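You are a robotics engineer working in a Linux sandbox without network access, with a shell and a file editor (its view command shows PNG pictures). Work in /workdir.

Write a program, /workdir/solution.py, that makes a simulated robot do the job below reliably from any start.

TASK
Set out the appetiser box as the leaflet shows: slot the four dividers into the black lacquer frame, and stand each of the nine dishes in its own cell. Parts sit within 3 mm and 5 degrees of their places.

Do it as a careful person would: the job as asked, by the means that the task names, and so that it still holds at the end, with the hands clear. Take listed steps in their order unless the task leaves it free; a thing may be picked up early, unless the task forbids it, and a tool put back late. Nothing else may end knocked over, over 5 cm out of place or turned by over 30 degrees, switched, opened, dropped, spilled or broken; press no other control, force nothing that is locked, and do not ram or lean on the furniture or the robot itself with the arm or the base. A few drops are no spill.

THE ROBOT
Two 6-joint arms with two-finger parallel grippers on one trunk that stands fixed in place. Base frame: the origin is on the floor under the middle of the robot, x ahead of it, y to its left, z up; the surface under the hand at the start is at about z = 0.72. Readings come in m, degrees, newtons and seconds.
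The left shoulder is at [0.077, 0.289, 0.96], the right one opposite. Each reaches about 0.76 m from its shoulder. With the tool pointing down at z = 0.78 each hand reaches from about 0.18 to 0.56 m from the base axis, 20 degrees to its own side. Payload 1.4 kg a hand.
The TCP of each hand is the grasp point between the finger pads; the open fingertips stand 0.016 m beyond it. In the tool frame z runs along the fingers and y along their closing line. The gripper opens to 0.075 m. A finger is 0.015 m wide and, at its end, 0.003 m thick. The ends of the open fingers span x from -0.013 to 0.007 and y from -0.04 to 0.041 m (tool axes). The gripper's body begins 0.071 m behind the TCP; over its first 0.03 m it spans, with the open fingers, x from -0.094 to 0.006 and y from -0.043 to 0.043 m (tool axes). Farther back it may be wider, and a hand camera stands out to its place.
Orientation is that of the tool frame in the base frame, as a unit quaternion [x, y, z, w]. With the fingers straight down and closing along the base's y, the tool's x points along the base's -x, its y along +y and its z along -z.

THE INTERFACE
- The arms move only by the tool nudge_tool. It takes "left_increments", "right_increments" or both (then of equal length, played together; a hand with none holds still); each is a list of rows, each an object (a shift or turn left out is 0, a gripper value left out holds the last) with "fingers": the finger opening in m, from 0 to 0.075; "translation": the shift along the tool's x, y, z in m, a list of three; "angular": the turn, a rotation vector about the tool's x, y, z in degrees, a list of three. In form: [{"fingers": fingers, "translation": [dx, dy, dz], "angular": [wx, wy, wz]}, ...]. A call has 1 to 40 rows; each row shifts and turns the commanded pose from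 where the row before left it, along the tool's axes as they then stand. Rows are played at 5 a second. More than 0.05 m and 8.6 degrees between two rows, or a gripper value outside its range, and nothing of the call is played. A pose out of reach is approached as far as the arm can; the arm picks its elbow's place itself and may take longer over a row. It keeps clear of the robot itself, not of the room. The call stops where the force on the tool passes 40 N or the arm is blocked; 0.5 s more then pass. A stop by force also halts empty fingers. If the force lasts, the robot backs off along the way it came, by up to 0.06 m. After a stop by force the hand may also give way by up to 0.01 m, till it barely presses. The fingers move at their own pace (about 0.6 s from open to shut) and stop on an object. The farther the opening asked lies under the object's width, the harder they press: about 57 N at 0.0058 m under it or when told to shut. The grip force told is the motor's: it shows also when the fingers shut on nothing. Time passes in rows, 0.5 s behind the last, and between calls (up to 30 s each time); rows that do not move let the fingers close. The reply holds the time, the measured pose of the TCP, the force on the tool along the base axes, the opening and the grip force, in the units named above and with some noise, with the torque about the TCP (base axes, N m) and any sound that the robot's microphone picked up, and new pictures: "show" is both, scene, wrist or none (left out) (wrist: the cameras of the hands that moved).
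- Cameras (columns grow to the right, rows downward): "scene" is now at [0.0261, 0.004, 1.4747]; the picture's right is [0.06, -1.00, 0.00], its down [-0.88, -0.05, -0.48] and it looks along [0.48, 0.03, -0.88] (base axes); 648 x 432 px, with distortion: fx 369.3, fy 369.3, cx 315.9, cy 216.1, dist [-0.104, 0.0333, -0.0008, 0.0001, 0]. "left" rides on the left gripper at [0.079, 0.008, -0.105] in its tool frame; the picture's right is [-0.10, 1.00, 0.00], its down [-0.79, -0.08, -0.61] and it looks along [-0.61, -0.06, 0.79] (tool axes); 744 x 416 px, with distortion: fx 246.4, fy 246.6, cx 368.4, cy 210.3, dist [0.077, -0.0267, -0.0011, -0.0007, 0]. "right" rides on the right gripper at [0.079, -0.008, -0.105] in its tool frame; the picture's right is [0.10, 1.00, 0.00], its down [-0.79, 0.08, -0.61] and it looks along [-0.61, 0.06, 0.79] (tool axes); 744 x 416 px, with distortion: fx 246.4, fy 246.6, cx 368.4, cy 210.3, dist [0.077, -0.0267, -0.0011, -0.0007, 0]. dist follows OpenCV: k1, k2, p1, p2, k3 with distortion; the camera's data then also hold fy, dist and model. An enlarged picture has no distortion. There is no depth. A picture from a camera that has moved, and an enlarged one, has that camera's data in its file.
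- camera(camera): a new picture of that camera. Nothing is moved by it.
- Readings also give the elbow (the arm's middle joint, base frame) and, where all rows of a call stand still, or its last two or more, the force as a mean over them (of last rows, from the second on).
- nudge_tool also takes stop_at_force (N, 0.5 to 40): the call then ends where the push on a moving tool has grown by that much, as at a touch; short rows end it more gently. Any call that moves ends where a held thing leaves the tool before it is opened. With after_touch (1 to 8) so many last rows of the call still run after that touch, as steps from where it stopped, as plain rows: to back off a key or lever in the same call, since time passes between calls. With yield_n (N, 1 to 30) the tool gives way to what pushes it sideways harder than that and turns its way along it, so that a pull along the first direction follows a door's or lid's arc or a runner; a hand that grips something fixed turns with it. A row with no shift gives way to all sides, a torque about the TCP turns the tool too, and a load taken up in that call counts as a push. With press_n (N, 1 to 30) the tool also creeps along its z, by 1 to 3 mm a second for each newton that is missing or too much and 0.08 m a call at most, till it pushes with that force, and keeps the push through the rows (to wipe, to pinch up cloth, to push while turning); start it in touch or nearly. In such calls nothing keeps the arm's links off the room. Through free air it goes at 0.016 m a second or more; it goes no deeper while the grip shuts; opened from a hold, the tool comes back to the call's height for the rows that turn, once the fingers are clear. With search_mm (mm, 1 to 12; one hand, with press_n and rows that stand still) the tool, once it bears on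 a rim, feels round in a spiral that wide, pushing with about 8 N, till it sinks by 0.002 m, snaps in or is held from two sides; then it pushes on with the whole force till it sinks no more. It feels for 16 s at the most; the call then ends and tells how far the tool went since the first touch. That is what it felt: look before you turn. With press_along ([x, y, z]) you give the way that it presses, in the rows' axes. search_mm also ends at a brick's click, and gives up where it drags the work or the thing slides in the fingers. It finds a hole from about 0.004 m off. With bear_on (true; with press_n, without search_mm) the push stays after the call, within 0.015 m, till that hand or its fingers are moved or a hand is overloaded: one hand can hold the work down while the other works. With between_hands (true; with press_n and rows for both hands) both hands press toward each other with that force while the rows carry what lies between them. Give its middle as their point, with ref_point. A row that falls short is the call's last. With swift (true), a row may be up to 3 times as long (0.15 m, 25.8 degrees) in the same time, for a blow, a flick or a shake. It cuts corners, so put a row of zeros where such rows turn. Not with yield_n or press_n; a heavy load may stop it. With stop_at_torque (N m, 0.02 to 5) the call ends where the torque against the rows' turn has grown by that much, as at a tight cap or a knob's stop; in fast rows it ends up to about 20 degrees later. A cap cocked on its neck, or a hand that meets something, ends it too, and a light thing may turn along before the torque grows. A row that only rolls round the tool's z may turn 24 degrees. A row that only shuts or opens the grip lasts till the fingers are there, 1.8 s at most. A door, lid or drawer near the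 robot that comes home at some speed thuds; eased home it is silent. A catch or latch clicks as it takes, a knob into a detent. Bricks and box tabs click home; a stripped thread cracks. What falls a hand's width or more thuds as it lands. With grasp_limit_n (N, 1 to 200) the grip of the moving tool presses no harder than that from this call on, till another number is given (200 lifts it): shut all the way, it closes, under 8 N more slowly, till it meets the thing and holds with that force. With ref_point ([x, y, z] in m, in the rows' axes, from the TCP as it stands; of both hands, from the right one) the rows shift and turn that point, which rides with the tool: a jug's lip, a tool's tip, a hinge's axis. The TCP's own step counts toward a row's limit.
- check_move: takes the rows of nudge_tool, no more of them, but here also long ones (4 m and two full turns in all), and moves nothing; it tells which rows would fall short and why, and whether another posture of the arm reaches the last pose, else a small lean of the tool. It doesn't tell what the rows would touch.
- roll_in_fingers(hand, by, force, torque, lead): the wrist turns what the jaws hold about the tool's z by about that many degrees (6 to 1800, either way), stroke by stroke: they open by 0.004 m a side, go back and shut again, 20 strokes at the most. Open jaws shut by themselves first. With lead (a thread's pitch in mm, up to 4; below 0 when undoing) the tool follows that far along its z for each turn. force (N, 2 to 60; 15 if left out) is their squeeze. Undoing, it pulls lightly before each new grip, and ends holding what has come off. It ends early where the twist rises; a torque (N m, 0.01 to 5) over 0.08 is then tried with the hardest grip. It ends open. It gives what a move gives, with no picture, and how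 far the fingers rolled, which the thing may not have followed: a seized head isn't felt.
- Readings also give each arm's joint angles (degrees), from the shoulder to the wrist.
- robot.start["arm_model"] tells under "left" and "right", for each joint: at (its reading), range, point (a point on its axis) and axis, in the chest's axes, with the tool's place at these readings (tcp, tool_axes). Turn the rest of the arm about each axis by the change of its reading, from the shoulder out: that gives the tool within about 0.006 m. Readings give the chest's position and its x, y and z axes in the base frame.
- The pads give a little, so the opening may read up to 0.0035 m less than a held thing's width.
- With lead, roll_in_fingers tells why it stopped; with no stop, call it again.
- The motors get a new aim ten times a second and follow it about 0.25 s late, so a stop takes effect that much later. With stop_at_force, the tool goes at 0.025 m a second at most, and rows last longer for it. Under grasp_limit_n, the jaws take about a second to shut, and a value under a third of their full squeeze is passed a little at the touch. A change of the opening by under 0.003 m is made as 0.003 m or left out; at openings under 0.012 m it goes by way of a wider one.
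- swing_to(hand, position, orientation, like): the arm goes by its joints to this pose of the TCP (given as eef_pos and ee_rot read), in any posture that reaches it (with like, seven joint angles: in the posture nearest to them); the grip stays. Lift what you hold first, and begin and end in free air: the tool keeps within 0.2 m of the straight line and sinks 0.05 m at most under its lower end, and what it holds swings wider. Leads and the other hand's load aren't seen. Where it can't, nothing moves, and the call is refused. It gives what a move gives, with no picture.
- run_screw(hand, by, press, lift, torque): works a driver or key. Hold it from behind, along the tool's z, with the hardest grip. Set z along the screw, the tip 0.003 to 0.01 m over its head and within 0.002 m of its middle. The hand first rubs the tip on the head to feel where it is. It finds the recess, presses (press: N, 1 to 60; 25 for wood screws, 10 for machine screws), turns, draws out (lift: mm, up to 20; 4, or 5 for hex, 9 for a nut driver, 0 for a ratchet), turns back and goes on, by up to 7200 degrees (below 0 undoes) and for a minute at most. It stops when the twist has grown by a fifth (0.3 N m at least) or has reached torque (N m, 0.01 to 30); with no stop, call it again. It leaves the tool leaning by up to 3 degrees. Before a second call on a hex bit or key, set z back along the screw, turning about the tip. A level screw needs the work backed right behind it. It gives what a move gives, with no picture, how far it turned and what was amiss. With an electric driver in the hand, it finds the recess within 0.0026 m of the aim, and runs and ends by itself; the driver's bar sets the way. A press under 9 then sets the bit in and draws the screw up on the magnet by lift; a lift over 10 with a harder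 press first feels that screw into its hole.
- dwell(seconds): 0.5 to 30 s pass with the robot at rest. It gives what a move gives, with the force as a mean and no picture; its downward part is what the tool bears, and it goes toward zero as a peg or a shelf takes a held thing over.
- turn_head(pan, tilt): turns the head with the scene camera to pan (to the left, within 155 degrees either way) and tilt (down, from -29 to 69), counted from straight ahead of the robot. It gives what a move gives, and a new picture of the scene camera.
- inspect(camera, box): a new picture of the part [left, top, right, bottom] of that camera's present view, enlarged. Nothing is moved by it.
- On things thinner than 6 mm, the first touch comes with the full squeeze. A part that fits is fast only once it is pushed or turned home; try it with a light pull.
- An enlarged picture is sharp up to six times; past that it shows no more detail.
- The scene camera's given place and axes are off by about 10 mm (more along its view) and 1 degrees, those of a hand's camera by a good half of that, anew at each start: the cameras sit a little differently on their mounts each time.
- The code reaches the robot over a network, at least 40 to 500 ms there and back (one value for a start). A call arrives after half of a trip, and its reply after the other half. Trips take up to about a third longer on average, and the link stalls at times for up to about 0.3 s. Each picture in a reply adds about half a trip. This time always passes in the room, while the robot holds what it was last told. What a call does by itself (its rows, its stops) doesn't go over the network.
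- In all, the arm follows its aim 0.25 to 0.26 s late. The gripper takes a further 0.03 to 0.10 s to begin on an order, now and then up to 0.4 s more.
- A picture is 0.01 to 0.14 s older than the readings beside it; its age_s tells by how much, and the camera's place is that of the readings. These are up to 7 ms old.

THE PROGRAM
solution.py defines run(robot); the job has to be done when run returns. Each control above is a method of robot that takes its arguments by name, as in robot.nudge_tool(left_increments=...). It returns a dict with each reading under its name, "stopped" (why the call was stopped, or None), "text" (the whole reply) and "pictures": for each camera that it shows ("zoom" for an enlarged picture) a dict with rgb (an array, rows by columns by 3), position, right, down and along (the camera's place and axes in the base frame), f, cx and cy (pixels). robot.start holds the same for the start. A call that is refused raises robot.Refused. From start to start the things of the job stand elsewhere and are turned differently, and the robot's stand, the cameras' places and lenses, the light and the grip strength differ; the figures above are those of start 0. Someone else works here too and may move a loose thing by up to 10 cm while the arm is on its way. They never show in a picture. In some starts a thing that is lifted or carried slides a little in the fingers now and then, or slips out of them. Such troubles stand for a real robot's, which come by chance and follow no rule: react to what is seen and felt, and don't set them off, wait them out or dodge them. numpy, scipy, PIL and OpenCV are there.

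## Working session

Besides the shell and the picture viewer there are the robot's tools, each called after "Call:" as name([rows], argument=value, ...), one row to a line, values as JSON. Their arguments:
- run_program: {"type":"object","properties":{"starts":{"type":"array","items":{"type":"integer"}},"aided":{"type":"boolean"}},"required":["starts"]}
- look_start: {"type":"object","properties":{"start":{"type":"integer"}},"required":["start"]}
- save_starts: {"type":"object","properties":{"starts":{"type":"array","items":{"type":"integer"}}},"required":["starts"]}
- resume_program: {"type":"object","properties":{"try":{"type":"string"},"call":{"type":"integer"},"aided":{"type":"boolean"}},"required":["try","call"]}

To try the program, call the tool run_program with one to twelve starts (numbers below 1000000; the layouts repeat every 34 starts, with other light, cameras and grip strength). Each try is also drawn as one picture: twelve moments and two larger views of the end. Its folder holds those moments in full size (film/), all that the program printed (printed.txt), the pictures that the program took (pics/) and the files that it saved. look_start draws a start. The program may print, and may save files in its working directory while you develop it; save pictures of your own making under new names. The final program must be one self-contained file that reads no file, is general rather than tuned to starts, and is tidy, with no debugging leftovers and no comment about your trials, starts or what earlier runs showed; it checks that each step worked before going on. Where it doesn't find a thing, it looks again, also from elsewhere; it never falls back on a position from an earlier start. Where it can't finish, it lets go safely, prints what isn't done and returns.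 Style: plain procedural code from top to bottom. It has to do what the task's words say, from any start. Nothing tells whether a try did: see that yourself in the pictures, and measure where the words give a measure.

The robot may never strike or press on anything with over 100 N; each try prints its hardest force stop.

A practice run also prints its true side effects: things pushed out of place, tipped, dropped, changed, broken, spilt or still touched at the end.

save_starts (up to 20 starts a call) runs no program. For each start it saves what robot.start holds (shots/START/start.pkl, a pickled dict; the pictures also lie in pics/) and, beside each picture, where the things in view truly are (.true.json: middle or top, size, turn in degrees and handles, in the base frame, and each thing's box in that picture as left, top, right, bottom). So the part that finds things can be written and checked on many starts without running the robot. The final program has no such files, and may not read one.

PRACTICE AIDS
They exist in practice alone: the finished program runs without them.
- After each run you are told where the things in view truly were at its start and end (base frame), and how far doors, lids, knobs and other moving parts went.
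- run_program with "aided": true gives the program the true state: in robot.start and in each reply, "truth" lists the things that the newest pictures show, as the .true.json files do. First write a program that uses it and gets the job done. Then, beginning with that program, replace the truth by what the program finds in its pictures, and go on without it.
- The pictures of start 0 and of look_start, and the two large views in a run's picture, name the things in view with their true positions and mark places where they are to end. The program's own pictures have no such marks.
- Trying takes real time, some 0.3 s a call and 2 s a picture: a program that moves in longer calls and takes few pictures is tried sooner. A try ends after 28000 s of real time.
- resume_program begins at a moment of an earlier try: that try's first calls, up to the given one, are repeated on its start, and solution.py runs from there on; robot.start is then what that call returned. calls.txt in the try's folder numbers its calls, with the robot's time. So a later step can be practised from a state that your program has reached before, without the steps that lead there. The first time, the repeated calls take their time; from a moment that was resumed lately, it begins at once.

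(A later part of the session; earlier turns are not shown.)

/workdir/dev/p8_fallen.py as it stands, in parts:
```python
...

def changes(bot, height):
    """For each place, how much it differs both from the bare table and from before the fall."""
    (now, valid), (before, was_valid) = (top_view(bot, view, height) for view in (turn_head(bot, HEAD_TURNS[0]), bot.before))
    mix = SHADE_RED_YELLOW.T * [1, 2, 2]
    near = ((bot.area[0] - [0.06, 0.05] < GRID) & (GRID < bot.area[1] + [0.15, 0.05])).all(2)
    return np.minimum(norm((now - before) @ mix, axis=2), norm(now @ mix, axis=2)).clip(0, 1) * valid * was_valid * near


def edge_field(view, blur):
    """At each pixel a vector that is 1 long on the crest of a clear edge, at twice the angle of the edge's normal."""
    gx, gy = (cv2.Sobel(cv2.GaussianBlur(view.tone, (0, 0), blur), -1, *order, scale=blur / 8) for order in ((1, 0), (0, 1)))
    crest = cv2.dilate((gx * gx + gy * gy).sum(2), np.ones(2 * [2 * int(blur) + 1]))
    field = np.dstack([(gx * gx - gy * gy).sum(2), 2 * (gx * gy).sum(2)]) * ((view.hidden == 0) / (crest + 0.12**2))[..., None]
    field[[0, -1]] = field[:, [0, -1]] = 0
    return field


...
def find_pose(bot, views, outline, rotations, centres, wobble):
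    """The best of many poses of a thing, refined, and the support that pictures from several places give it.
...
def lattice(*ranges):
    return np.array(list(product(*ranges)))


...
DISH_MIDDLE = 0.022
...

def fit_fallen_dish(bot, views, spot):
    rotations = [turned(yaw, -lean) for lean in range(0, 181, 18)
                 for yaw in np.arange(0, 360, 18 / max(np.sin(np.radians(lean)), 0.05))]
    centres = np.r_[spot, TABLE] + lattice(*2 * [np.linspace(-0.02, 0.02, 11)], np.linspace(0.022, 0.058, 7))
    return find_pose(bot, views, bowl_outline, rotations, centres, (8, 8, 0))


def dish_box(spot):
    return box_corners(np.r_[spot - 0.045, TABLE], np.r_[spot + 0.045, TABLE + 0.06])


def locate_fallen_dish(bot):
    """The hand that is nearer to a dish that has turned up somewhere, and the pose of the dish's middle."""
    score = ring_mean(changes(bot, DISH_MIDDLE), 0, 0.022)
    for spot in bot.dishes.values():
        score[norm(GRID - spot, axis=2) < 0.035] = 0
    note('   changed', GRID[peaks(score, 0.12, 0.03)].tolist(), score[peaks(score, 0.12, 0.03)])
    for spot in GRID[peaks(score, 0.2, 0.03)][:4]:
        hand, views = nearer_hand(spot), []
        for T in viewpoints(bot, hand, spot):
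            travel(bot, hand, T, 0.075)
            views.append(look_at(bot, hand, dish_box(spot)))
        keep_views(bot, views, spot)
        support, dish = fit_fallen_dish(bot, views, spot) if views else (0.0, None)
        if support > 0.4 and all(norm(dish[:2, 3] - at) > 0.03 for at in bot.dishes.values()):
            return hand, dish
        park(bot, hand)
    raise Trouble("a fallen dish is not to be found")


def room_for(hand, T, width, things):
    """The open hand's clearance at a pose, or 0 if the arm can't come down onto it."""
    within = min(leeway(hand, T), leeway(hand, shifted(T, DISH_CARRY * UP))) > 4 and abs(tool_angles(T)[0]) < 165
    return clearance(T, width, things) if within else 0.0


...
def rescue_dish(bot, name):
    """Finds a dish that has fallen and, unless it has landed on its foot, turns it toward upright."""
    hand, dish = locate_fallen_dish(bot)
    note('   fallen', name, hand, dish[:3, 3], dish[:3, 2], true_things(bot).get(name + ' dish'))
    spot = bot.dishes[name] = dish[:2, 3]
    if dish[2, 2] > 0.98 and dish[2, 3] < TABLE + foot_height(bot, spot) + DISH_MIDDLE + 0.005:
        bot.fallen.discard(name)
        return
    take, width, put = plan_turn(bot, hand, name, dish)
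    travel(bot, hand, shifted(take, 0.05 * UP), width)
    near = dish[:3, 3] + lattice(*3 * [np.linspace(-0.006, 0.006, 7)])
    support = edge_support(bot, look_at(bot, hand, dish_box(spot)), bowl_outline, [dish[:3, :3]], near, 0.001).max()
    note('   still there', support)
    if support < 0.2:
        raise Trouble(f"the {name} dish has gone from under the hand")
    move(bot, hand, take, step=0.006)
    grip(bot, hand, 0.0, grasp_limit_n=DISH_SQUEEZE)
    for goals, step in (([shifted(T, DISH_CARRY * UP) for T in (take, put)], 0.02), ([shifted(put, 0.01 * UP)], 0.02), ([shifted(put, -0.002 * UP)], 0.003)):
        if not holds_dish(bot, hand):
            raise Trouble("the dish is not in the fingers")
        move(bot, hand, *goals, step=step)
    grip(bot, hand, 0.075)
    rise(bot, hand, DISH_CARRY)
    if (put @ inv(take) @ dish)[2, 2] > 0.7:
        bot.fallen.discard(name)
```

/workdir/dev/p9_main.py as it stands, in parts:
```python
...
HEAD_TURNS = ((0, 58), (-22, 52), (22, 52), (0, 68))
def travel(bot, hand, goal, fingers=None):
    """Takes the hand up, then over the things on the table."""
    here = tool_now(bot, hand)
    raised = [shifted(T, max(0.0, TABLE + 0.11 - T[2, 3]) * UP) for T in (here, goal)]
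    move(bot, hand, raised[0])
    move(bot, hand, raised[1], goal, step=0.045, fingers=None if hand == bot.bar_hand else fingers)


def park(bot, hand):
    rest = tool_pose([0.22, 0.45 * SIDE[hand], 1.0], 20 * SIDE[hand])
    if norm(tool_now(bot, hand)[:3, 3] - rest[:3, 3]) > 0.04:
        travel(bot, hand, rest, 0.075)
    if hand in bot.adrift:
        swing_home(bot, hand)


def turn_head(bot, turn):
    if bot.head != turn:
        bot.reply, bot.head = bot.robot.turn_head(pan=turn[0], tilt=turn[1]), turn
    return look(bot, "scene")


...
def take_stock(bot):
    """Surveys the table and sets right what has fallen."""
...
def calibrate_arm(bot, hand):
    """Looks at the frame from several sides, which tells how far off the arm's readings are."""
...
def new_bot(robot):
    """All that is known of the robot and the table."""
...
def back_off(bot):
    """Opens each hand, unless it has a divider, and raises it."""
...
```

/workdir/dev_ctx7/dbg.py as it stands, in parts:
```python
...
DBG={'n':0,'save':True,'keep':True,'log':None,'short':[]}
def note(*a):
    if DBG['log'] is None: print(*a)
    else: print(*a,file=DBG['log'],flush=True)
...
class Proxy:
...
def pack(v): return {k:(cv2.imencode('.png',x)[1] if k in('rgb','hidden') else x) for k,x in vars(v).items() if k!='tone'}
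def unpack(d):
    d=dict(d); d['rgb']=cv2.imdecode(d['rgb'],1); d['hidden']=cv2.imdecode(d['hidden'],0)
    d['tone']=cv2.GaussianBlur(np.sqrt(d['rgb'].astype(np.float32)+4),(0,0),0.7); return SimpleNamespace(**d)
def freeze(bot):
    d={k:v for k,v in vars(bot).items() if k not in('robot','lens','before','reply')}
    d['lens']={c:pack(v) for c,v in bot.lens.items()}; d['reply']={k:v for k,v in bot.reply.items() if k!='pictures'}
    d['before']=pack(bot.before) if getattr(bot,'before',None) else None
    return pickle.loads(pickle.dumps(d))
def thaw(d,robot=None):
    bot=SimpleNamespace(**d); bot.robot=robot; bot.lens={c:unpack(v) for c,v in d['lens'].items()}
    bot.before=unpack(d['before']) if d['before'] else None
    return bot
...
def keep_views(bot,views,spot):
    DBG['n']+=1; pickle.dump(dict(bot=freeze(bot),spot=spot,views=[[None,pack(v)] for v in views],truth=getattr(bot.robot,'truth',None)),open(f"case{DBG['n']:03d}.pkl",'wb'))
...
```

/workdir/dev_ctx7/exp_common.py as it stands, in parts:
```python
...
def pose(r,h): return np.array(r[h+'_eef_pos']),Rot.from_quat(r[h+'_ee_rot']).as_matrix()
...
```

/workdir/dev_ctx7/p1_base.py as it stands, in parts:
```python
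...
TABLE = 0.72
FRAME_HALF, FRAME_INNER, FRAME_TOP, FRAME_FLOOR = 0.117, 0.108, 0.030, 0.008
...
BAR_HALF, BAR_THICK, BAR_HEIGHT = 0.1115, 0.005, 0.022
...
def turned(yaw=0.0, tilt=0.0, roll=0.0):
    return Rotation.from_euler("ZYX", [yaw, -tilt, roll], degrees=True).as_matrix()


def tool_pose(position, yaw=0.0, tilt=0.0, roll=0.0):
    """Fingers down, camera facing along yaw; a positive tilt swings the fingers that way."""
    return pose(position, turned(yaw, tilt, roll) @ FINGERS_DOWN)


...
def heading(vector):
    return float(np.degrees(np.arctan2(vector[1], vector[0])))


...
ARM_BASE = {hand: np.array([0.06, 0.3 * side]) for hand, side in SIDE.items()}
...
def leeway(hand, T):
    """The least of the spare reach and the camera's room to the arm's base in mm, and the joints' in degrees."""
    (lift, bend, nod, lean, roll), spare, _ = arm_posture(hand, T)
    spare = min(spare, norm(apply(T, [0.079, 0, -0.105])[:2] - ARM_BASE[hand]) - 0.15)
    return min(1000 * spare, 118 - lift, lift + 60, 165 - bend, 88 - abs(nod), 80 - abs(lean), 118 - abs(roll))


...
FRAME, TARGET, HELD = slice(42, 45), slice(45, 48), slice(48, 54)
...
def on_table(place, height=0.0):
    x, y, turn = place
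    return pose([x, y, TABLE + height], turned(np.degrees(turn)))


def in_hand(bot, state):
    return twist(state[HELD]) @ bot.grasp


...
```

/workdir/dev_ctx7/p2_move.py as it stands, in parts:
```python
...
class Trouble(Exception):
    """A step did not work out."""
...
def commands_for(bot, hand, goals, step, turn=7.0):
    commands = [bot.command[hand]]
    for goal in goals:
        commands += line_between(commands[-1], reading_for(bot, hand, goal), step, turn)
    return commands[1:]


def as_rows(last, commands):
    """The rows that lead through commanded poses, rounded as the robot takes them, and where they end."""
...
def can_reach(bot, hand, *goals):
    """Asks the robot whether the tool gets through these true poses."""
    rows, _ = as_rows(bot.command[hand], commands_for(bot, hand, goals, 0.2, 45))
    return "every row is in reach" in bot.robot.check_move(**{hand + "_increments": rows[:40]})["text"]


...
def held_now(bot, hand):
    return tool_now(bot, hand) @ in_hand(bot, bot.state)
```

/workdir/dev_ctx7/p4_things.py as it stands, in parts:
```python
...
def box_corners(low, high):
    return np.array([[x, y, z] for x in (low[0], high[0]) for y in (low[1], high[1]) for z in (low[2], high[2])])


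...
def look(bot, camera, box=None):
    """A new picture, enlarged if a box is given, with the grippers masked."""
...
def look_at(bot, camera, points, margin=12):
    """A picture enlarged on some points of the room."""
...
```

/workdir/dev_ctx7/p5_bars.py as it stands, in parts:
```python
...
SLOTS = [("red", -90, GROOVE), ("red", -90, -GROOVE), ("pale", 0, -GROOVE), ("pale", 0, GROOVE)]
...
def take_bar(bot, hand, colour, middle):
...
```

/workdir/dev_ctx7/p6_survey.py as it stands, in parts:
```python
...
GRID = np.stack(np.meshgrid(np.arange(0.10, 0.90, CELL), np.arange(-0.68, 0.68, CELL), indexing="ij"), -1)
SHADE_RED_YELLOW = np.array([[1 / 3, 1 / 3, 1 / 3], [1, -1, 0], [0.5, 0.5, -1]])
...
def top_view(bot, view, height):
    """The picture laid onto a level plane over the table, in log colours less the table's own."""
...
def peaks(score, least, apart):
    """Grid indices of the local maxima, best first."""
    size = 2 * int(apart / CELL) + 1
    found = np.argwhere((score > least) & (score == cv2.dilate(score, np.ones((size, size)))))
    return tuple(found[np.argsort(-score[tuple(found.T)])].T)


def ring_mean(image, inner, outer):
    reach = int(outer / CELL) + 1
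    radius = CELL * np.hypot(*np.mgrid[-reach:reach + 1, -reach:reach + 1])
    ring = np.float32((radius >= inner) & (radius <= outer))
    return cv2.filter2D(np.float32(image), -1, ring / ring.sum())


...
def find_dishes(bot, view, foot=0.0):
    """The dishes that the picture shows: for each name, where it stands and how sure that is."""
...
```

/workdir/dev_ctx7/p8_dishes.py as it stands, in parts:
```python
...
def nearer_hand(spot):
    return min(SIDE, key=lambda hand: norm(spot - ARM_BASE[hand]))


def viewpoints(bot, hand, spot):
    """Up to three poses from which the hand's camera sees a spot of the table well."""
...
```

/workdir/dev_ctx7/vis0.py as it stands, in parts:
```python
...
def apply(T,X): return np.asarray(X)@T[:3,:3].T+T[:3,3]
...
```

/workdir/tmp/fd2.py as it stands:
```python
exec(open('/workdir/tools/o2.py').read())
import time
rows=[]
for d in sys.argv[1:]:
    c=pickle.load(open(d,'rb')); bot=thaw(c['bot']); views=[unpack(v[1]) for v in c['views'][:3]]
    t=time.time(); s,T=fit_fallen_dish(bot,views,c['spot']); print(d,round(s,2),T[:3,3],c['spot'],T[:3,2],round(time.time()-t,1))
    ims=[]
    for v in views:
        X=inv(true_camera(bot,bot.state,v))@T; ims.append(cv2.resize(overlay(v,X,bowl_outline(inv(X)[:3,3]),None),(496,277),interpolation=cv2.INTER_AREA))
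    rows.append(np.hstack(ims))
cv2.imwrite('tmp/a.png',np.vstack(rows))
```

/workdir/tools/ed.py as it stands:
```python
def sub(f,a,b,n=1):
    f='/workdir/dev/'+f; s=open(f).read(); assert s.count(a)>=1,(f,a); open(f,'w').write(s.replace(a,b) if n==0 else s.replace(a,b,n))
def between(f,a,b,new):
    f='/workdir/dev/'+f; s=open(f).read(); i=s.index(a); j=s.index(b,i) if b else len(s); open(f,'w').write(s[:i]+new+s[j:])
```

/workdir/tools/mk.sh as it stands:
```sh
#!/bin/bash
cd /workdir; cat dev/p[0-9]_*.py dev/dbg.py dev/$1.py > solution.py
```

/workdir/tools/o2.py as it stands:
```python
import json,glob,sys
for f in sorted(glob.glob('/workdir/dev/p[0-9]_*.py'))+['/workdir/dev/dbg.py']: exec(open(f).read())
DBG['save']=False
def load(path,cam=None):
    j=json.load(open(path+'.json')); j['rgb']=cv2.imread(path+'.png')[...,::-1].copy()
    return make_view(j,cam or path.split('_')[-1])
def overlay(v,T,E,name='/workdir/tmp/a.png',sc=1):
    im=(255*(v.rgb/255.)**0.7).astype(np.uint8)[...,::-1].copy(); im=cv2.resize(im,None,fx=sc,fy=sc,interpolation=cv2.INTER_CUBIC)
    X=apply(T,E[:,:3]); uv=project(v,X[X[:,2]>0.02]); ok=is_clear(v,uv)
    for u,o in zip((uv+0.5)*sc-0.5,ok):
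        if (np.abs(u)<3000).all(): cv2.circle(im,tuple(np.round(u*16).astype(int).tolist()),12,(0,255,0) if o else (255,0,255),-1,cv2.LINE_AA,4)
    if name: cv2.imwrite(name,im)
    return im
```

```bash
cd /workdir && cat > tmp/ed1.py <<'EOF'
import sys; sys.path.insert(0,'/workdir/tools')
from ed import *
between('p8_fallen.py','def fit_fallen_dish','def dish_box','''def fit_fallen_dish(bot, views, spot, most_lean):
    rotations = [turned(yaw, -lean) for lean in range(0, most_lean + 1, 18)
                 for yaw in np.arange(0, 360, 18 / max(np.sin(np.radians(lean)), 0.05))]
    centres = np.r_[spot, TABLE] + lattice(*2 * [np.linspace(-0.032, 0.032, 17)], np.linspace(0.022, 0.058, 7))
    return find_pose(bot, views, bowl_outline, rotations, centres, (8, 8, 0))


''')
between('p8_fallen.py','def locate_fallen_dish','def room_for','''def locate_fallen_dish(bot, name):
    """The hand that is nearer to a dish that has turned up somewhere, and the pose of the dish's middle."""
    score = ring_mean(norm(changes(bot, DISH_MIDDLE) * [1, 2, 2], axis=3).min(0).clip(0, 1), 0, 0.022)
    for spot in bot.dishes.values():
        score[norm(GRID - spot, axis=2) < 0.035] = 0
    note('   changed', GRID[peaks(score, 0.12, 0.03)].round(3).tolist(), score[peaks(score, 0.12, 0.03)])
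    for spot in GRID[peaks(score, 0.2, 0.03)][:4]:
        hand, views = nearer_hand(spot), []
        for T in viewpoints(bot, hand, spot):
            travel(bot, hand, T, 0.075)
            views.append(look_at(bot, hand, dish_box(spot)))
        keep_views(bot, views, spot)
        food, sure = find_dishes(bot, look(bot, hand), FRAME_FLOOR).get(name, (spot, 0))
        note('   food', food, sure)
        upright = sure > 3 and norm(food - spot) < 0.035
        support, dish = fit_fallen_dish(bot, views, spot, 54 if upright else 180) if views else (0.0, None)
        if support > 0.38 and all(norm(dish[:2, 3] - at) > 0.03 for at in bot.dishes.values()):
            return hand, dish
        park(bot, hand)
    raise Trouble(f"the fallen {name} dish is not to be found")


''')
sub('p8_fallen.py','hand, dish = locate_fallen_dish(bot)','hand, dish = locate_fallen_dish(bot, name)')
between('p8_fallen.py','def changes','def edge_field','''def changes(bot, height):
    """For each place near the job, how its colour differs from before the fall, and from the bare table."""
    (now, valid), (before, was_valid) = (top_view(bot, view, height) for view in (turn_head(bot, HEAD_TURNS[0]), bot.before))
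    near = ((bot.area[0] - [0.06, 0.05] < GRID) & (GRID < bot.area[1] + [0.15, 0.05])).all(2)
    return np.array([now - before, now]) @ SHADE_RED_YELLOW.T * (valid & was_valid & near)[..., None]


''')
EOF
python3 tmp/ed1.py; sed -i "s/fit_fallen_dish(bot,views,c\['spot'\])/fit_fallen_dish(bot,views,c['spot'],180)/" tmp/fd2.py; python3 tmp/fd2.py runs/042_start204/case0{46,58,60,65,66}.pkl
cat > dev/e20.py <<'EOF'
def run(robot):
    DBG['log']=open('log.txt','w'); DBG['save']=False; proxy=Proxy(robot); bot=new_bot(proxy)
    rng=np.random.default_rng(int(1e4*robot.start['left_eef_pos'][0]))
    take_stock(bot); calibrate_arm(bot,'left'); take_stock(bot)
    order=list(rng.permutation(4)); racked={c:sorted(b,key=lambda m:m[1]) for c,b in bot.bars.items()}
    for k in order:
        slot=SLOTS[k]; colour=slot[0]; hand='left'
        bot.before=turn_head(bot,HEAD_TURNS[0])
        try:
            middle=racked[colour].pop(0); take_bar(bot,hand,colour,middle)
            start=held_now(bot,hand); f=rng.choice([0.04,0.1,rng.uniform(0.1,1),rng.uniform(0.1,1)])
            place=bot.state[FRAME].copy(); place[:2]=np.minimum(place[:2],[0.43,1]); goal=on_table(place)@pose(rotation=turned(slot[1]))@pose([-BAR_HALF+0.01,slot[2],FRAME_FLOOR+0.063],turned(0,10))
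            goals=[g@inv(in_hand(bot,bot.state)) for g in (goal,)]
            cmds=commands_for(bot,hand,goals,0.03); n=max(1,int(round(f*len(cmds))))
            rows,last=as_rows(bot.command[hand],cmds[:n]); rows[max(0,n-2)]['fingers']=0.03
            bot.reply=proxy.nudge_tool(left_increments=rows); bot.command[hand]=last
        except (Trouble,robot.Refused) as t: print('bench',str(t)[:60]); f=-1
        where=held_now(bot,hand); back_off(bot); bot.bar_hand=None; park(bot,hand)
        head=turn_head(bot,HEAD_TURNS[0]); T=[t for t in proxy.truth if t['name']==colour+' divider']
        old=getattr(bot,'old',None) or [t for t in robot.start['truth'] if 'divider' in t['name']]
        t=max(T,key=lambda t:min([norm(np.subtract(t['centre'],o['centre'])) for o in old]+[1])); bot.old=[t for t in proxy.truth if 'divider' in t['name']]
        print(colour,round(f,2),t['centre'],t['yaw'],t['tilt'])
        spot=np.array(t['centre'][:2]); out=spot-ARM_BASE[hand]; views=[]; frozen=freeze(bot)
        tilt=np.clip((norm(out)-0.44)*190,0,30); over=ARM_BASE[hand]+min(norm(out),0.605)*out/norm(out)
        for swing in (0,-70,70):
            P=tool_pose(np.r_[over-0.02*turned(heading(out)+swing)[:2,0],TABLE+0.16],heading(out)+swing,tilt)
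            if leeway(hand,P)>0 and can_reach(bot,hand,P):
                travel(bot,hand,P,0.075); v=look(bot,hand)
                z=look_at(bot,hand,apply(on_table(np.r_[spot,np.radians(t['yaw'])]),box_corners([-0.125,-0.025,0],[0.125,0.025,0.05])))
                views.append([pack(v),pack(z)])
        pickle.dump(dict(bot=frozen,head=pack(head),colour=colour,where=where,views=views,truth=t),open(f'bar{k}.pkl','wb'))
        park(bot,hand)
EOF
bash tools/mk.sh e20
```

```text
   poses [(0.68, [0.1, 0.0, 1.0]), (0.59, [0.3, 0.1, -1.0]), (0.58, [-0.4, 0.4, 0.8]), (0.56, [0.2, -0.2, -1.0]), (0.49, [0.5, 0.3, -0.8])]
runs/042_start204/case046.pkl 0.68 [0.5036 0.2246 0.7448] [0.52 0.23] [0.0654 0.0389 0.9971] 10.9
   poses [(0.51, [0.1, 0.1, -1.0]), (0.5, [0.2, -0.1, -1.0]), (0.49, [-0.1, -0.2, 1.0]), (0.48, [0.2, 0.1, 1.0]), (0.44, [-0.5, 0.3, 0.8])]
runs/042_start204/case058.pkl 0.51 [0.4927 0.343  0.76  ] [0.518 0.354] [ 0.14    0.1421 -0.9799] 10.3
   poses [(0.5, [0.7, 0.7, -0.0]), (0.27, [-0.5, -0.1, 0.8]), (0.26, [0.9, 0.0, 0.5]), (0.26, [-0.5, 0.7, -0.5]), (0.25, [0.2, -0.8, -0.5])]
runs/042_start204/case060.pkl 0.5 [0.5211 0.3782 0.7557] [0.552 0.392] [ 0.6895  0.724  -0.0207] 10.2
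   poses [(0.53, [0.7, 0.7, -0.0]), (0.26, [0.9, -0.0, 0.5]), (0.26, [-0.6, 0.6, -0.6]), (0.25, [0.7, -0.6, -0.4]), (0.25, [-0.5, -0.3, 0.8])]
runs/042_start204/case065.pkl 0.53 [0.52   0.3789 0.7573] [0.552 0.392] [ 0.6876  0.7261 -0.0062] 10.1
   poses [(0.36, [-1.0, -0.0, -0.1]), (0.35, [0.0, -1.0, -0.3]), (0.33, [0.9, -0.0, 0.4]), (0.3, [-0.9, -0.0, -0.4]), (0.3, [-0.1, 0.1, 1.0])]
runs/042_start204/case066.pkl 0.36 [ 0.4115 -0.0328  0.7784] [ 0.38  -0.034] [-0.9899 -0.0207 -0.14  ] 10.3
```

```bash
cd /workdir && cat > tmp/ed1.py <<'EOF'
import sys; sys.path.insert(0,'/workdir/tools')
from ed import *
sub('p8_fallen.py','''def fit_fallen_dish(bot, views, spot, most_lean):
    rotations = [turned(yaw, -lean) for lean in range(0, most_lean + 1, 18)
''','''def fit_fallen_dish(bot, views, spot, food_in_sight):
    rotations = [turned(yaw, -lean) for lean in (range(0, 55, 18) if food_in_sight else range(36, 181, 18))
''')
sub('p8_fallen.py','''        upright = sure > 3 and norm(food - spot) < 0.035
        support, dish = fit_fallen_dish(bot, views, spot, 54 if upright else 180) if views else (0.0, None)
''','''        support, dish = fit_fallen_dish(bot, views, spot, sure > 3 and norm(food - spot) < 0.035) if views else (0.0, None)
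''')
EOF
python3 tmp/ed1.py; bash tools/mk.sh e20
```

```text
(no output)
```

Call:
run_program(starts=[206,207,212,213,214,215,216,217], aided=true)

```text
start 206: the program ran to its end; ended at 207 s after 169 calls; force stops 0; side effects: none; picture: runs/043_start206/film.png
truly, at the start (base frame, m): lacquer frame middle [0.45, -0.031, 0.735], turned -86.0 degrees; red divider middle [0.39, 0.298, 0.735], turned 0.0 degrees; pale divider middle [0.39, 0.246, 0.735], turned 0.0 degrees; red divider middle [0.39, 0.194, 0.735], turned 0.0 degrees; pale divider middle [0.39, 0.142, 0.735], turned 0.0 degrees; edamame dish middle [0.608, -0.342, 0.742], turned 167.0 degrees; tofu dish middle [0.505, -0.355, 0.742], turned 154.0 degrees; pumpkin dish middle [0.486, -0.21, 0.742], turned 71.0 degrees; black bean dish middle [0.386, -0.283, 0.742], turned 103.0 degrees; radish dish middle [0.342, -0.37, 0.742], turned 106.0 degrees; roe dish middle [0.247, -0.154, 0.742], turned 110.0 degrees; omelette dish middle [0.231, -0.393, 0.742], turned 145.0 degrees; cucumber dish middle [0.257, -0.299, 0.742], turned -105.0 degrees; plum dish middle [0.336, -0.498, 0.742], turned -51.0 degrees
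truly, at the end (base frame, m): lacquer frame middle [0.45, -0.031, 0.735], turned -86.0 degrees; red divider middle [0.389, 0.296, 0.735], turned 0.0 degrees; pale divider middle [0.391, 0.246, 0.735], turned 0.0 degrees; red divider middle [0.46, 0.014, 0.752], turned -61.0 degrees; pale divider middle [0.403, 0.106, 0.731], turned 0.0 degrees; edamame dish middle [0.608, -0.342, 0.742], turned 167.0 degrees; tofu dish middle [0.505, -0.355, 0.742], turned 154.0 degrees; pumpkin dish middle [0.486, -0.21, 0.742], turned 71.0 degrees; black bean dish middle [0.386, -0.283, 0.742], turned 103.0 degrees; radish dish middle [0.342, -0.37, 0.742], turned 106.0 degrees; roe dish middle [0.247, -0.154, 0.742], turned 110.0 degrees; omelette dish middle [0.231, -0.393, 0.742], turned 145.0 degrees; cucumber dish middle [0.257, -0.299, 0.742], turned -105.0 degrees; plum dish middle [0.336, -0.498, 0.742], turned -51.0 degrees; sushi boat leaflet middle [0.38, 0.741, 0.873], turned 180.0 degrees
pale 0.63 [0.403, 0.106, 0.731] 0.0 0
pale 0.1 [0.391, 0.246, 0.735] 0.0 0
red 0.87 [0.46, 0.014, 0.752] -61.0 8
red 0.1 [0.389, 0.296, 0.735] 0.0 21

start 207: the program ran to its end; ended at 246 s after 163 calls; force stops 0; side effects: none; picture: runs/043_start207/film.png
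truly, at the start (base frame, m): lacquer frame middle [0.356, 0.024, 0.735], turned -15.0 degrees; red divider middle [0.39, 0.348, 0.735], turned 0.0 degrees; pale divider middle [0.39, 0.296, 0.735], turned 0.0 degrees; red divider middle [0.39, 0.244, 0.735], turned 0.0 degrees; pale divider middle [0.39, 0.192, 0.735], turned 0.0 degrees; edamame dish middle [0.575, -0.078, 0.742], turned -57.0 degrees; tofu dish middle [0.676, -0.253, 0.742], turned 12.0 degrees; pumpkin dish middle [0.529, -0.478, 0.742], turned 59.0 degrees; black bean dish middle [0.39, -0.291, 0.742], turned 86.0 degrees; radish dish middle [0.28, -0.164, 0.742], turned -99.0 degrees; roe dish middle [0.471, -0.197, 0.742], turned -113.0 degrees; omelette dish middle [0.4, -0.428, 0.742], turned 102.0 degrees; cucumber dish middle [0.572, -0.301, 0.742], turned 122.0 degrees; plum dish middle [0.285, -0.364, 0.742], turned -103.0 degrees
truly, at the end (base frame, m): lacquer frame middle [0.356, 0.024, 0.735], turned -15.0 degrees; red divider middle [0.401, 0.229, 0.742], turned -23.0 degrees; pale divider middle [0.373, 0.238, 0.746], turned 6.0 degrees; red divider middle [0.359, 0.128, 0.751], turned -45.0 degrees; pale divider middle [0.39, 0.192, 0.735], turned 0.0 degrees; edamame dish middle [0.575, -0.078, 0.742], turned -57.0 degrees; tofu dish middle [0.676, -0.253, 0.742], turned 12.0 degrees; pumpkin dish middle [0.529, -0.478, 0.742], turned 59.0 degrees; black bean dish middle [0.39, -0.291, 0.742], turned 86.0 degrees; radish dish middle [0.28, -0.164, 0.742], turned -99.0 degrees; roe dish middle [0.471, -0.197, 0.742], turned -113.0 degrees; omelette dish middle [0.4, -0.428, 0.742], turned 102.0 degrees; cucumber dish middle [0.572, -0.301, 0.742], turned 122.0 degrees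; plum dish middle [0.285, -0.364, 0.742], turned -103.0 degrees; sushi boat leaflet middle [0.38, 0.791, 0.873], turned 180.0 degrees; lantern leaflet middle [0.33, -0.811, 0.873], turned 0.0 degrees
red 0.53 [0.36, 0.128, 0.751] -45.0 105
red 0.43 [0.4, 0.226, 0.742] -27.0 82
bench the pale divider is not where it was
pale -1 [0.39, 0.296, 0.735] 0.0 0
pale 0.46 [0.373, 0.238, 0.746] 6.0 100

start 212: the program ran to its end; ended at 171 s after 169 calls; force stops 0; side effects: none; picture: runs/043_start212/film.png
truly, at the start (base frame, m): lacquer frame middle [0.619, 0.015, 0.735], turned -97.0 degrees; red divider middle [0.54, 0.348, 0.735], turned 0.0 degrees; pale divider middle [0.54, 0.296, 0.735], turned 0.0 degrees; red divider middle [0.54, 0.244, 0.735], turned 0.0 degrees; pale divider middle [0.54, 0.192, 0.735], turned 0.0 degrees; edamame dish middle [0.428, -0.224, 0.742], turned -77.0 degrees; tofu dish middle [0.559, -0.346, 0.742], turned -109.0 degrees; pumpkin dish middle [0.39, -0.046, 0.742], turned -87.0 degrees; black bean dish middle [0.679, -0.183, 0.742], turned 135.0 degrees; radish dish middle [0.456, -0.432, 0.742], turned -44.0 degrees; roe dish middle [0.783, -0.203, 0.742], turned 144.0 degrees; omelette dish middle [0.657, -0.342, 0.742], turned -178.0 degrees; cucumber dish middle [0.358, -0.132, 0.742], turned -113.0 degrees; plum dish middle [0.747, -0.386, 0.742], turned 47.0 degrees
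truly, at the end (base frame, m): lacquer frame middle [0.619, 0.015, 0.735], turned -97.0 degrees; red divider middle [0.54, 0.346, 0.735], turned 0.0 degrees; pale divider middle [0.541, 0.296, 0.735], turned 0.0 degrees; red divider middle [0.556, 0.239, 0.738], turned -1.0 degrees; pale divider middle [0.54, 0.192, 0.735], turned 0.0 degrees; edamame dish middle [0.428, -0.224, 0.742], turned -77.0 degrees; tofu dish middle [0.559, -0.346, 0.742], turned -109.0 degrees; pumpkin dish middle [0.39, -0.046, 0.742], turned -87.0 degrees; black bean dish middle [0.679, -0.183, 0.742], turned 135.0 degrees; radish dish middle [0.456, -0.432, 0.742], turned -44.0 degrees; roe dish middle [0.783, -0.203, 0.742], turned 144.0 degrees; omelette dish middle [0.657, -0.342, 0.742], turned -178.0 degrees; cucumber dish middle [0.358, -0.132, 0.742], turned -113.0 degrees; plum dish middle [0.747, -0.386, 0.742], turned 47.0 degrees
pale 0.1 [0.54, 0.296, 0.735] 0.0 0
red 0.1 [0.556, 0.239, 0.738] -1.0 27
pale 0.1 [0.541, 0.296, 0.735] 0.0 0
red 0.04 [0.54, 0.346, 0.735] 0.0 21

start 213: the program ran to its end; ended at 218 s after 169 calls; force stops 0; side effects: none; picture: runs/043_start213/film.png
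truly, at the start (base frame, m): lacquer frame middle [0.445, -0.043, 0.735], turned 75.0 degrees; red divider middle [0.49, 0.298, 0.735], turned 0.0 degrees; pale divider middle [0.49, 0.246, 0.735], turned 0.0 degrees; red divider middle [0.49, 0.194, 0.735], turned 0.0 degrees; pale divider middle [0.49, 0.142, 0.735], turned 0.0 degrees; edamame dish middle [0.345, -0.337, 0.742], turned -175.0 degrees; tofu dish middle [0.662, -0.16, 0.742], turned 65.0 degrees; pumpkin dish middle [0.393, -0.246, 0.742], turned -150.0 degrees; black bean dish middle [0.552, -0.462, 0.742], turned -118.0 degrees; radish dish middle [0.309, -0.483, 0.742], turned 23.0 degrees; roe dish middle [0.652, -0.339, 0.742], turned 113.0 degrees; omelette dish middle [0.434, -0.486, 0.742], turned -23.0 degrees; cucumber dish middle [0.561, -0.276, 0.742], turned 83.0 degrees; plum dish middle [0.493, -0.373, 0.742], turned -162.0 degrees; sushi boat leaflet middle [0.48, 0.741, 0.873], turned 180.0 degrees
truly, at the end (base frame, m): lacquer frame middle [0.445, -0.043, 0.735], turned 75.0 degrees; red divider middle [0.493, 0.261, 0.736], turned -14.0 degrees; pale divider middle [0.49, 0.229, 0.732], turned 3.0 degrees; red divider middle [0.49, 0.194, 0.735], turned 0.0 degrees; pale divider middle [0.49, 0.144, 0.735], turned 0.0 degrees; edamame dish middle [0.345, -0.337, 0.742], turned -175.0 degrees; tofu dish middle [0.662, -0.16, 0.742], turned 65.0 degrees; pumpkin dish middle [0.393, -0.246, 0.742], turned -150.0 degrees; black bean dish middle [0.552, -0.462, 0.742], turned -118.0 degrees; radish dish middle [0.309, -0.483, 0.742], turned 23.0 degrees; roe dish middle [0.652, -0.339, 0.742], turned 113.0 degrees; omelette dish middle [0.434, -0.486, 0.742], turned -23.0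 degrees; cucumber dish middle [0.561, -0.276, 0.742], turned 83.0 degrees; plum dish middle [0.493, -0.373, 0.742], turned -162.0 degrees; sushi boat leaflet middle [0.48, 0.741, 0.873], turned 180.0 degrees
red 0.1 [0.49, 0.298, 0.735] 0.0 0
pale 0.2 [0.49, 0.144, 0.735] 0.0 21
pale 0.04 [0.49, 0.229, 0.732] 3.0 90
red 0.29 [0.493, 0.261, 0.736] -14.0 94

start 214: the program ran to its end; ended at 224 s after 169 calls; force stops 0; side effects: none; picture: runs/043_start214/film.png
truly, at the start (base frame, m): lacquer frame middle [0.491, 0.019, 0.735], turned -98.0 degrees; red divider middle [0.39, 0.348, 0.735], turned 0.0 degrees; pale divider middle [0.39, 0.296, 0.735], turned 0.0 degrees; red divider middle [0.39, 0.244, 0.735], turned 0.0 degrees; pale divider middle [0.39, 0.192, 0.735], turned 0.0 degrees; edamame dish middle [0.343, -0.28, 0.742], turned -52.0 degrees; tofu dish middle [0.223, -0.144, 0.742], turned -98.0 degrees; pumpkin dish middle [0.245, -0.24, 0.742], turned 69.0 degrees; black bean dish middle [0.431, -0.299, 0.742], turned 168.0 degrees; radish dish middle [0.363, -0.404, 0.742], turned -48.0 degrees; roe dish middle [0.541, -0.373, 0.742], turned 125.0 degrees; omelette dish middle [0.233, -0.379, 0.742], turned -63.0 degrees; cucumber dish middle [0.277, 0.058, 0.742], turned 137.0 degrees; plum dish middle [0.434, -0.166, 0.742], turned -101.0 degrees
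truly, at the end (base frame, m): lacquer frame middle [0.491, 0.019, 0.735], turned -98.0 degrees; red divider middle [0.39, 0.348, 0.735], turned 0.0 degrees; pale divider middle [0.419, 0.065, 0.747], turned -8.0 degrees; red divider middle [0.423, 0.123, 0.753], turned -35.0 degrees; pale divider middle [0.39, 0.194, 0.735], turned 0.0 degrees; edamame dish middle [0.343, -0.28, 0.742], turned -52.0 degrees; tofu dish middle [0.223, -0.144, 0.742], turned -98.0 degrees; pumpkin dish middle [0.245, -0.24, 0.742], turned 69.0 degrees; black bean dish middle [0.431, -0.299, 0.742], turned 168.0 degrees; radish dish middle [0.363, -0.404, 0.742], turned -48.0 degrees; roe dish middle [0.541, -0.373, 0.742], turned 125.0 degrees; omelette dish middle [0.233, -0.379, 0.742], turned -63.0 degrees; cucumber dish middle [0.277, 0.058, 0.742], turned 137.0 degrees; plum dish middle [0.434, -0.166, 0.742], turned -101.0 degrees; sushi boat leaflet middle [0.38, 0.791, 0.873], turned 180.0 degrees; lantern leaflet middle [0.33, -0.811, 0.873], turned 0.0 degrees
pale 0.38 [0.39, 0.296, 0.735] 0.0 0
pale 0.87 [0.419, 0.065, 0.747] -8.0 4
red 0.53 [0.423, 0.123, 0.753] -35.0 89
red 0.1 [0.39, 0.348, 0.735] 0.0 0

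start 215: the program ran to its end; ended at 168 s after 169 calls; force stops 0; side effects: none; picture: runs/043_start215/film.png
truly, at the start (base frame, m): lacquer frame middle [0.519, 0.149, 0.735], turned 88.0 degrees; red divider middle [0.44, 0.448, 0.735], turned 0.0 degrees; pale divider middle [0.44, 0.396, 0.735], turned 0.0 degrees; red divider middle [0.44, 0.344, 0.735], turned 0.0 degrees; pale divider middle [0.44, 0.292, 0.735], turned 0.0 degrees; edamame dish middle [0.624, -0.078, 0.742], turned 31.0 degrees; tofu dish middle [0.635, -0.277, 0.742], turned 167.0 degrees; pumpkin dish middle [0.543, -0.183, 0.742], turned 67.0 degrees; black bean dish middle [0.351, -0.199, 0.742], turned -166.0 degrees; radish dish middle [0.349, -0.053, 0.742], turned -108.0 degrees; roe dish middle [0.449, -0.095, 0.742], turned -42.0 degrees; omelette dish middle [0.454, -0.347, 0.742], turned -59.0 degrees; cucumber dish middle [0.28, 0.038, 0.742], turned 157.0 degrees; plum dish middle [0.343, -0.302, 0.742], turned -150.0 degrees; lantern leaflet middle [0.38, -0.711, 0.873], turned 0.0 degrees
truly, at the end (base frame, m): lacquer frame middle [0.519, 0.149, 0.735], turned 88.0 degrees; red divider middle [0.437, 0.458, 0.732], turned -1.0 degrees; pale divider middle [0.438, 0.376, 0.732], turned -1.0 degrees; red divider middle [0.466, 0.316, 0.736], turned -20.0 degrees; pale divider middle [0.438, 0.299, 0.732], turned -12.0 degrees; edamame dish middle [0.624, -0.078, 0.742], turned 31.0 degrees; tofu dish middle [0.635, -0.277, 0.742], turned 167.0 degrees; pumpkin dish middle [0.543, -0.183, 0.742], turned 67.0 degrees; black bean dish middle [0.351, -0.199, 0.742], turned -166.0 degrees; radish dish middle [0.349, -0.053, 0.742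], turned -108.0 degrees; roe dish middle [0.449, -0.095, 0.742], turned -42.0 degrees; omelette dish middle [0.454, -0.347, 0.742], turned -59.0 degrees; cucumber dish middle [0.28, 0.038, 0.742], turned 157.0 degrees; plum dish middle [0.343, -0.302, 0.742], turned -150.0 degrees; lantern leaflet middle [0.38, -0.711, 0.873], turned 0.0 degrees
pale 0.13 [0.438, 0.3, 0.732] -13.0 90
red 0.38 [0.466, 0.316, 0.736] -20.0 98
red 0.1 [0.437, 0.458, 0.732] -1.0 90
pale 0.04 [0.438, 0.376, 0.732] -1.0 90

start 216: the program ran to its end; ended at 189 s after 169 calls; force stops 0; side effects: none; picture: runs/043_start216/film.png
truly, at the start (base frame, m): lacquer frame middle [0.535, -0.024, 0.735], turned 36.0 degrees; red divider middle [0.44, 0.348, 0.735], turned 0.0 degrees; pale divider middle [0.44, 0.296, 0.735], turned 0.0 degrees; red divider middle [0.44, 0.244, 0.735], turned 0.0 degrees; pale divider middle [0.44, 0.192, 0.735], turned 0.0 degrees; edamame dish middle [0.467, -0.302, 0.742], turned 63.0 degrees; tofu dish middle [0.265, -0.286, 0.742], turned -68.0 degrees; pumpkin dish middle [0.368, -0.309, 0.742], turned -122.0 degrees; black bean dish middle [0.616, -0.298, 0.742], turned 140.0 degrees; radish dish middle [0.334, -0.421, 0.742], turned 131.0 degrees; roe dish middle [0.317, -0.021, 0.742], turned -7.0 degrees; omelette dish middle [0.314, -0.182, 0.742], turned 162.0 degrees; cucumber dish middle [0.259, -0.102, 0.742], turned 74.0 degrees; plum dish middle [0.504, -0.444, 0.742], turned 23.0 degrees; sushi boat leaflet middle [0.43, 0.791, 0.873], turned 180.0 degrees
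truly, at the end (base frame, m): lacquer frame middle [0.535, -0.024, 0.735], turned 36.0 degrees; red divider middle [0.44, 0.348, 0.735], turned 0.0 degrees; pale divider middle [0.441, 0.238, 0.732], turned 1.0 degrees; red divider middle [0.429, 0.107, 0.742], turned -26.0 degrees; pale divider middle [0.44, 0.192, 0.735], turned 0.0 degrees; edamame dish middle [0.467, -0.302, 0.742], turned 63.0 degrees; tofu dish middle [0.265, -0.286, 0.742], turned -68.0 degrees; pumpkin dish middle [0.368, -0.309, 0.742], turned -122.0 degrees; black bean dish middle [0.616, -0.298, 0.742], turned 140.0 degrees; radish dish middle [0.334, -0.421, 0.742], turned 131.0 degrees; roe dish middle [0.317, -0.021, 0.742], turned -7.0 degrees; omelette dish middle [0.314, -0.182, 0.742], turned 162.0 degrees; cucumber dish middle [0.259, -0.102, 0.742], turned 74.0 degrees; plum dish middle [0.504, -0.444, 0.742], turned 23.0 degrees; sushi boat leaflet middle [0.43, 0.791, 0.873], turned 180.0 degrees
red 0.69 [0.429, 0.107, 0.742] -26.0 95
pale 0.04 [0.44, 0.296, 0.735] 0.0 0
red 0.04 [0.44, 0.348, 0.735] 0.0 0
pale 0.26 [0.441, 0.238, 0.732] 1.0 90

start 217: the program ran to its end; ended at 198 s after 169 calls; force stops 0; side effects: none; picture: runs/043_start217/film.png
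truly, at the start (base frame, m): lacquer frame middle [0.557, 0.115, 0.735], turned -97.0 degrees; red divider middle [0.54, 0.448, 0.735], turned 0.0 degrees; pale divider middle [0.54, 0.396, 0.735], turned 0.0 degrees; red divider middle [0.54, 0.344, 0.735], turned 0.0 degrees; pale divider middle [0.54, 0.292, 0.735], turned 0.0 degrees; edamame dish middle [0.461, -0.235, 0.742], turned 23.0 degrees; tofu dish middle [0.641, -0.129, 0.742], turned -95.0 degrees; pumpkin dish middle [0.568, -0.107, 0.742], turned -92.0 degrees; black bean dish middle [0.39, -0.084, 0.742], turned -120.0 degrees; radish dish middle [0.535, -0.402, 0.742], turned 172.0 degrees; roe dish middle [0.47, -0.07, 0.742], turned -173.0 degrees; omelette dish middle [0.702, -0.371, 0.742], turned -53.0 degrees; cucumber dish middle [0.383, -0.321, 0.742], turned 123.0 degrees; plum dish middle [0.73, -0.122, 0.742], turned -29.0 degrees
truly, at the end (base frame, m): lacquer frame middle [0.557, 0.115, 0.735], turned -97.0 degrees; red divider middle [0.482, 0.175, 0.746], turned -75.0 degrees; pale divider middle [0.507, 0.305, 0.732], turned 0.0 degrees; red divider middle [0.533, 0.339, 0.732], turned -5.0 degrees; pale divider middle [0.541, 0.29, 0.735], turned 0.0 degrees; edamame dish middle [0.461, -0.235, 0.742], turned 23.0 degrees; tofu dish middle [0.641, -0.129, 0.742], turned -95.0 degrees; pumpkin dish middle [0.568, -0.107, 0.742], turned -92.0 degrees; black bean dish middle [0.39, -0.084, 0.742], turned -120.0 degrees; radish dish middle [0.535, -0.402, 0.742], turned 172.0 degrees; roe dish middle [0.47, -0.07, 0.742], turned -173.0 degrees; omelette dish middle [0.702, -0.371, 0.742], turned -53.0 degrees; cucumber dish middle [0.383, -0.321, 0.742], turned 123.0 degrees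; plum dish middle [0.73, -0.122, 0.742], turned -29.0 degrees; lantern leaflet middle [0.48, -0.711, 0.873], turned 0.0 degrees
red 0.16 [0.532, 0.324, 0.741] -7.0 0
pale 0.04 [0.541, 0.291, 0.735] 0.0 0
red 0.88 [0.482, 0.175, 0.746] -75.0 83
pale 0.56 [0.507, 0.305, 0.732] 0.0 90
```

```bash
cd /workdir && cat > tmp/bm.py <<'EOF'
exec(open('/workdir/tools/o2.py').read())
ims=[]
for f in sorted(glob.glob('runs/043_*/bar*.pkl')):
    c=pickle.load(open(f,'rb'))
    if c['truth']['tilt']==0 and abs(c['truth']['centre'][2]-0.735)<0.001: continue
    v=unpack(c['views'][0][1]); im=cv2.resize(v.rgb[...,::-1],(384,215),interpolation=cv2.INTER_AREA)
    cv2.putText(im,f[14:17]+f[-5]+' '+c['colour']+' %d'%c['truth']['tilt'],(3,14),0,0.5,(0,255,0),1); ims.append(im)
while len(ims)%4: ims.append(0*ims[0])
cv2.imwrite('tmp/a.png',np.vstack([np.hstack(ims[i:i+4]) for i in range(0,len(ims),4)])); print(len(ims))
EOF
python3 tmp/bm.py
```

```text
24
```

View /workdir/tmp/a.png

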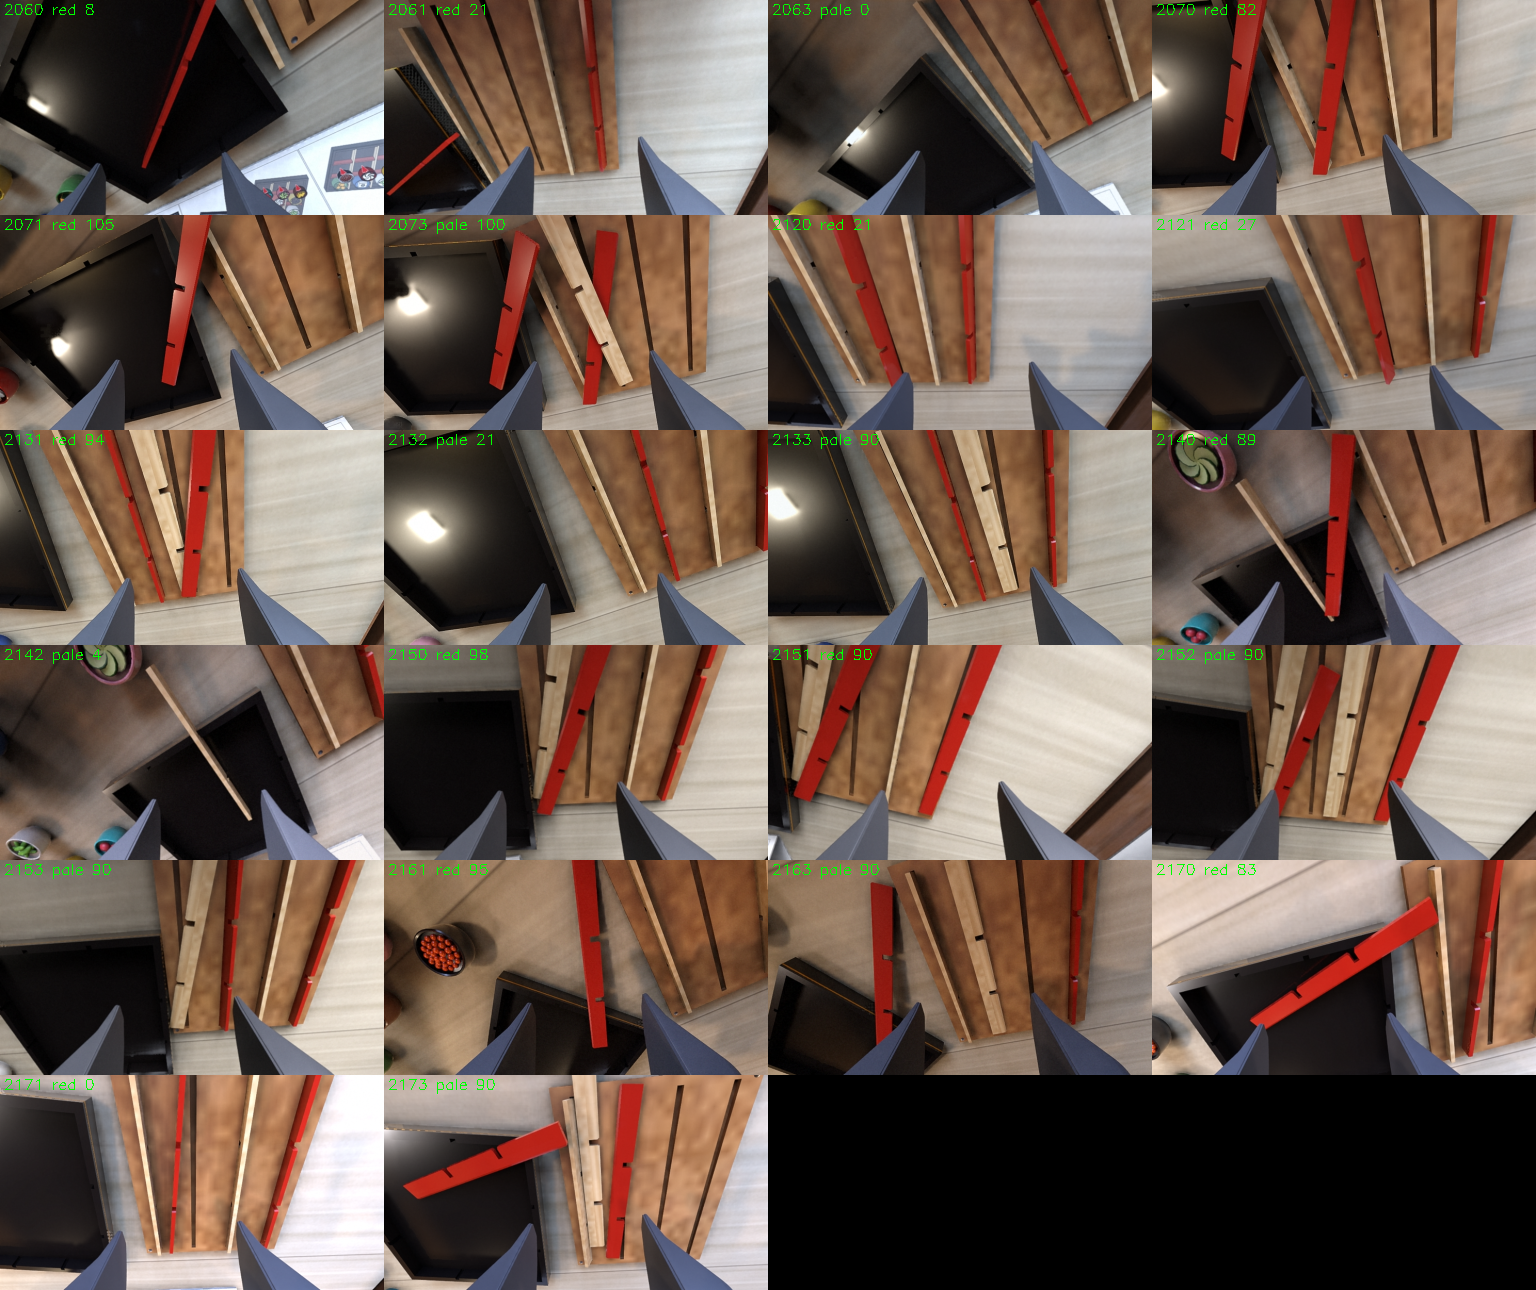

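```bash
cd /workdir && cat > tmp/bc.py <<'EOF'
exec(open('/workdir/tools/o2.py').read())
ims=[]
for f in sorted(glob.glob('runs/043_*/bar*.pkl')):
    c=pickle.load(open(f,'rb')); bot=thaw(c['bot']); head=unpack(c['head']); t=c['truth']
    turn_head=lambda bot,turn: head
    d,now=changes(bot,0.015)
    sl=(slice(50,320),slice(270,610))
    show=lambda a:(np.clip(128+a[sl][::-1,::-1]*[100,160,160],0,255)).astype(np.uint8)
    if t['tilt']==0 and abs(t['centre'][2]-0.735)<0.001 and len(ims)>3: continue
    im=np.hstack([show(d),show(now)]); im=np.ascontiguousarray(im[...,[2,0,1]])
    cv2.putText(im,f[14:17]+f[-5]+' '+c['colour']+' %d'%c['truth']['tilt'],(3,14),0,0.5,(0,255,255),1); ims.append(cv2.resize(im,None,fx=0.75,fy=0.75,interpolation=cv2.INTER_AREA))
while len(ims)%3: ims.append(0*ims[0])
cv2.imwrite('tmp/a.png',np.vstack([np.hstack(ims[i:i+3]) for i in range(0,len(ims),3)])); print(len(ims))
EOF
python3 tmp/bc.py
```

```text
24
```

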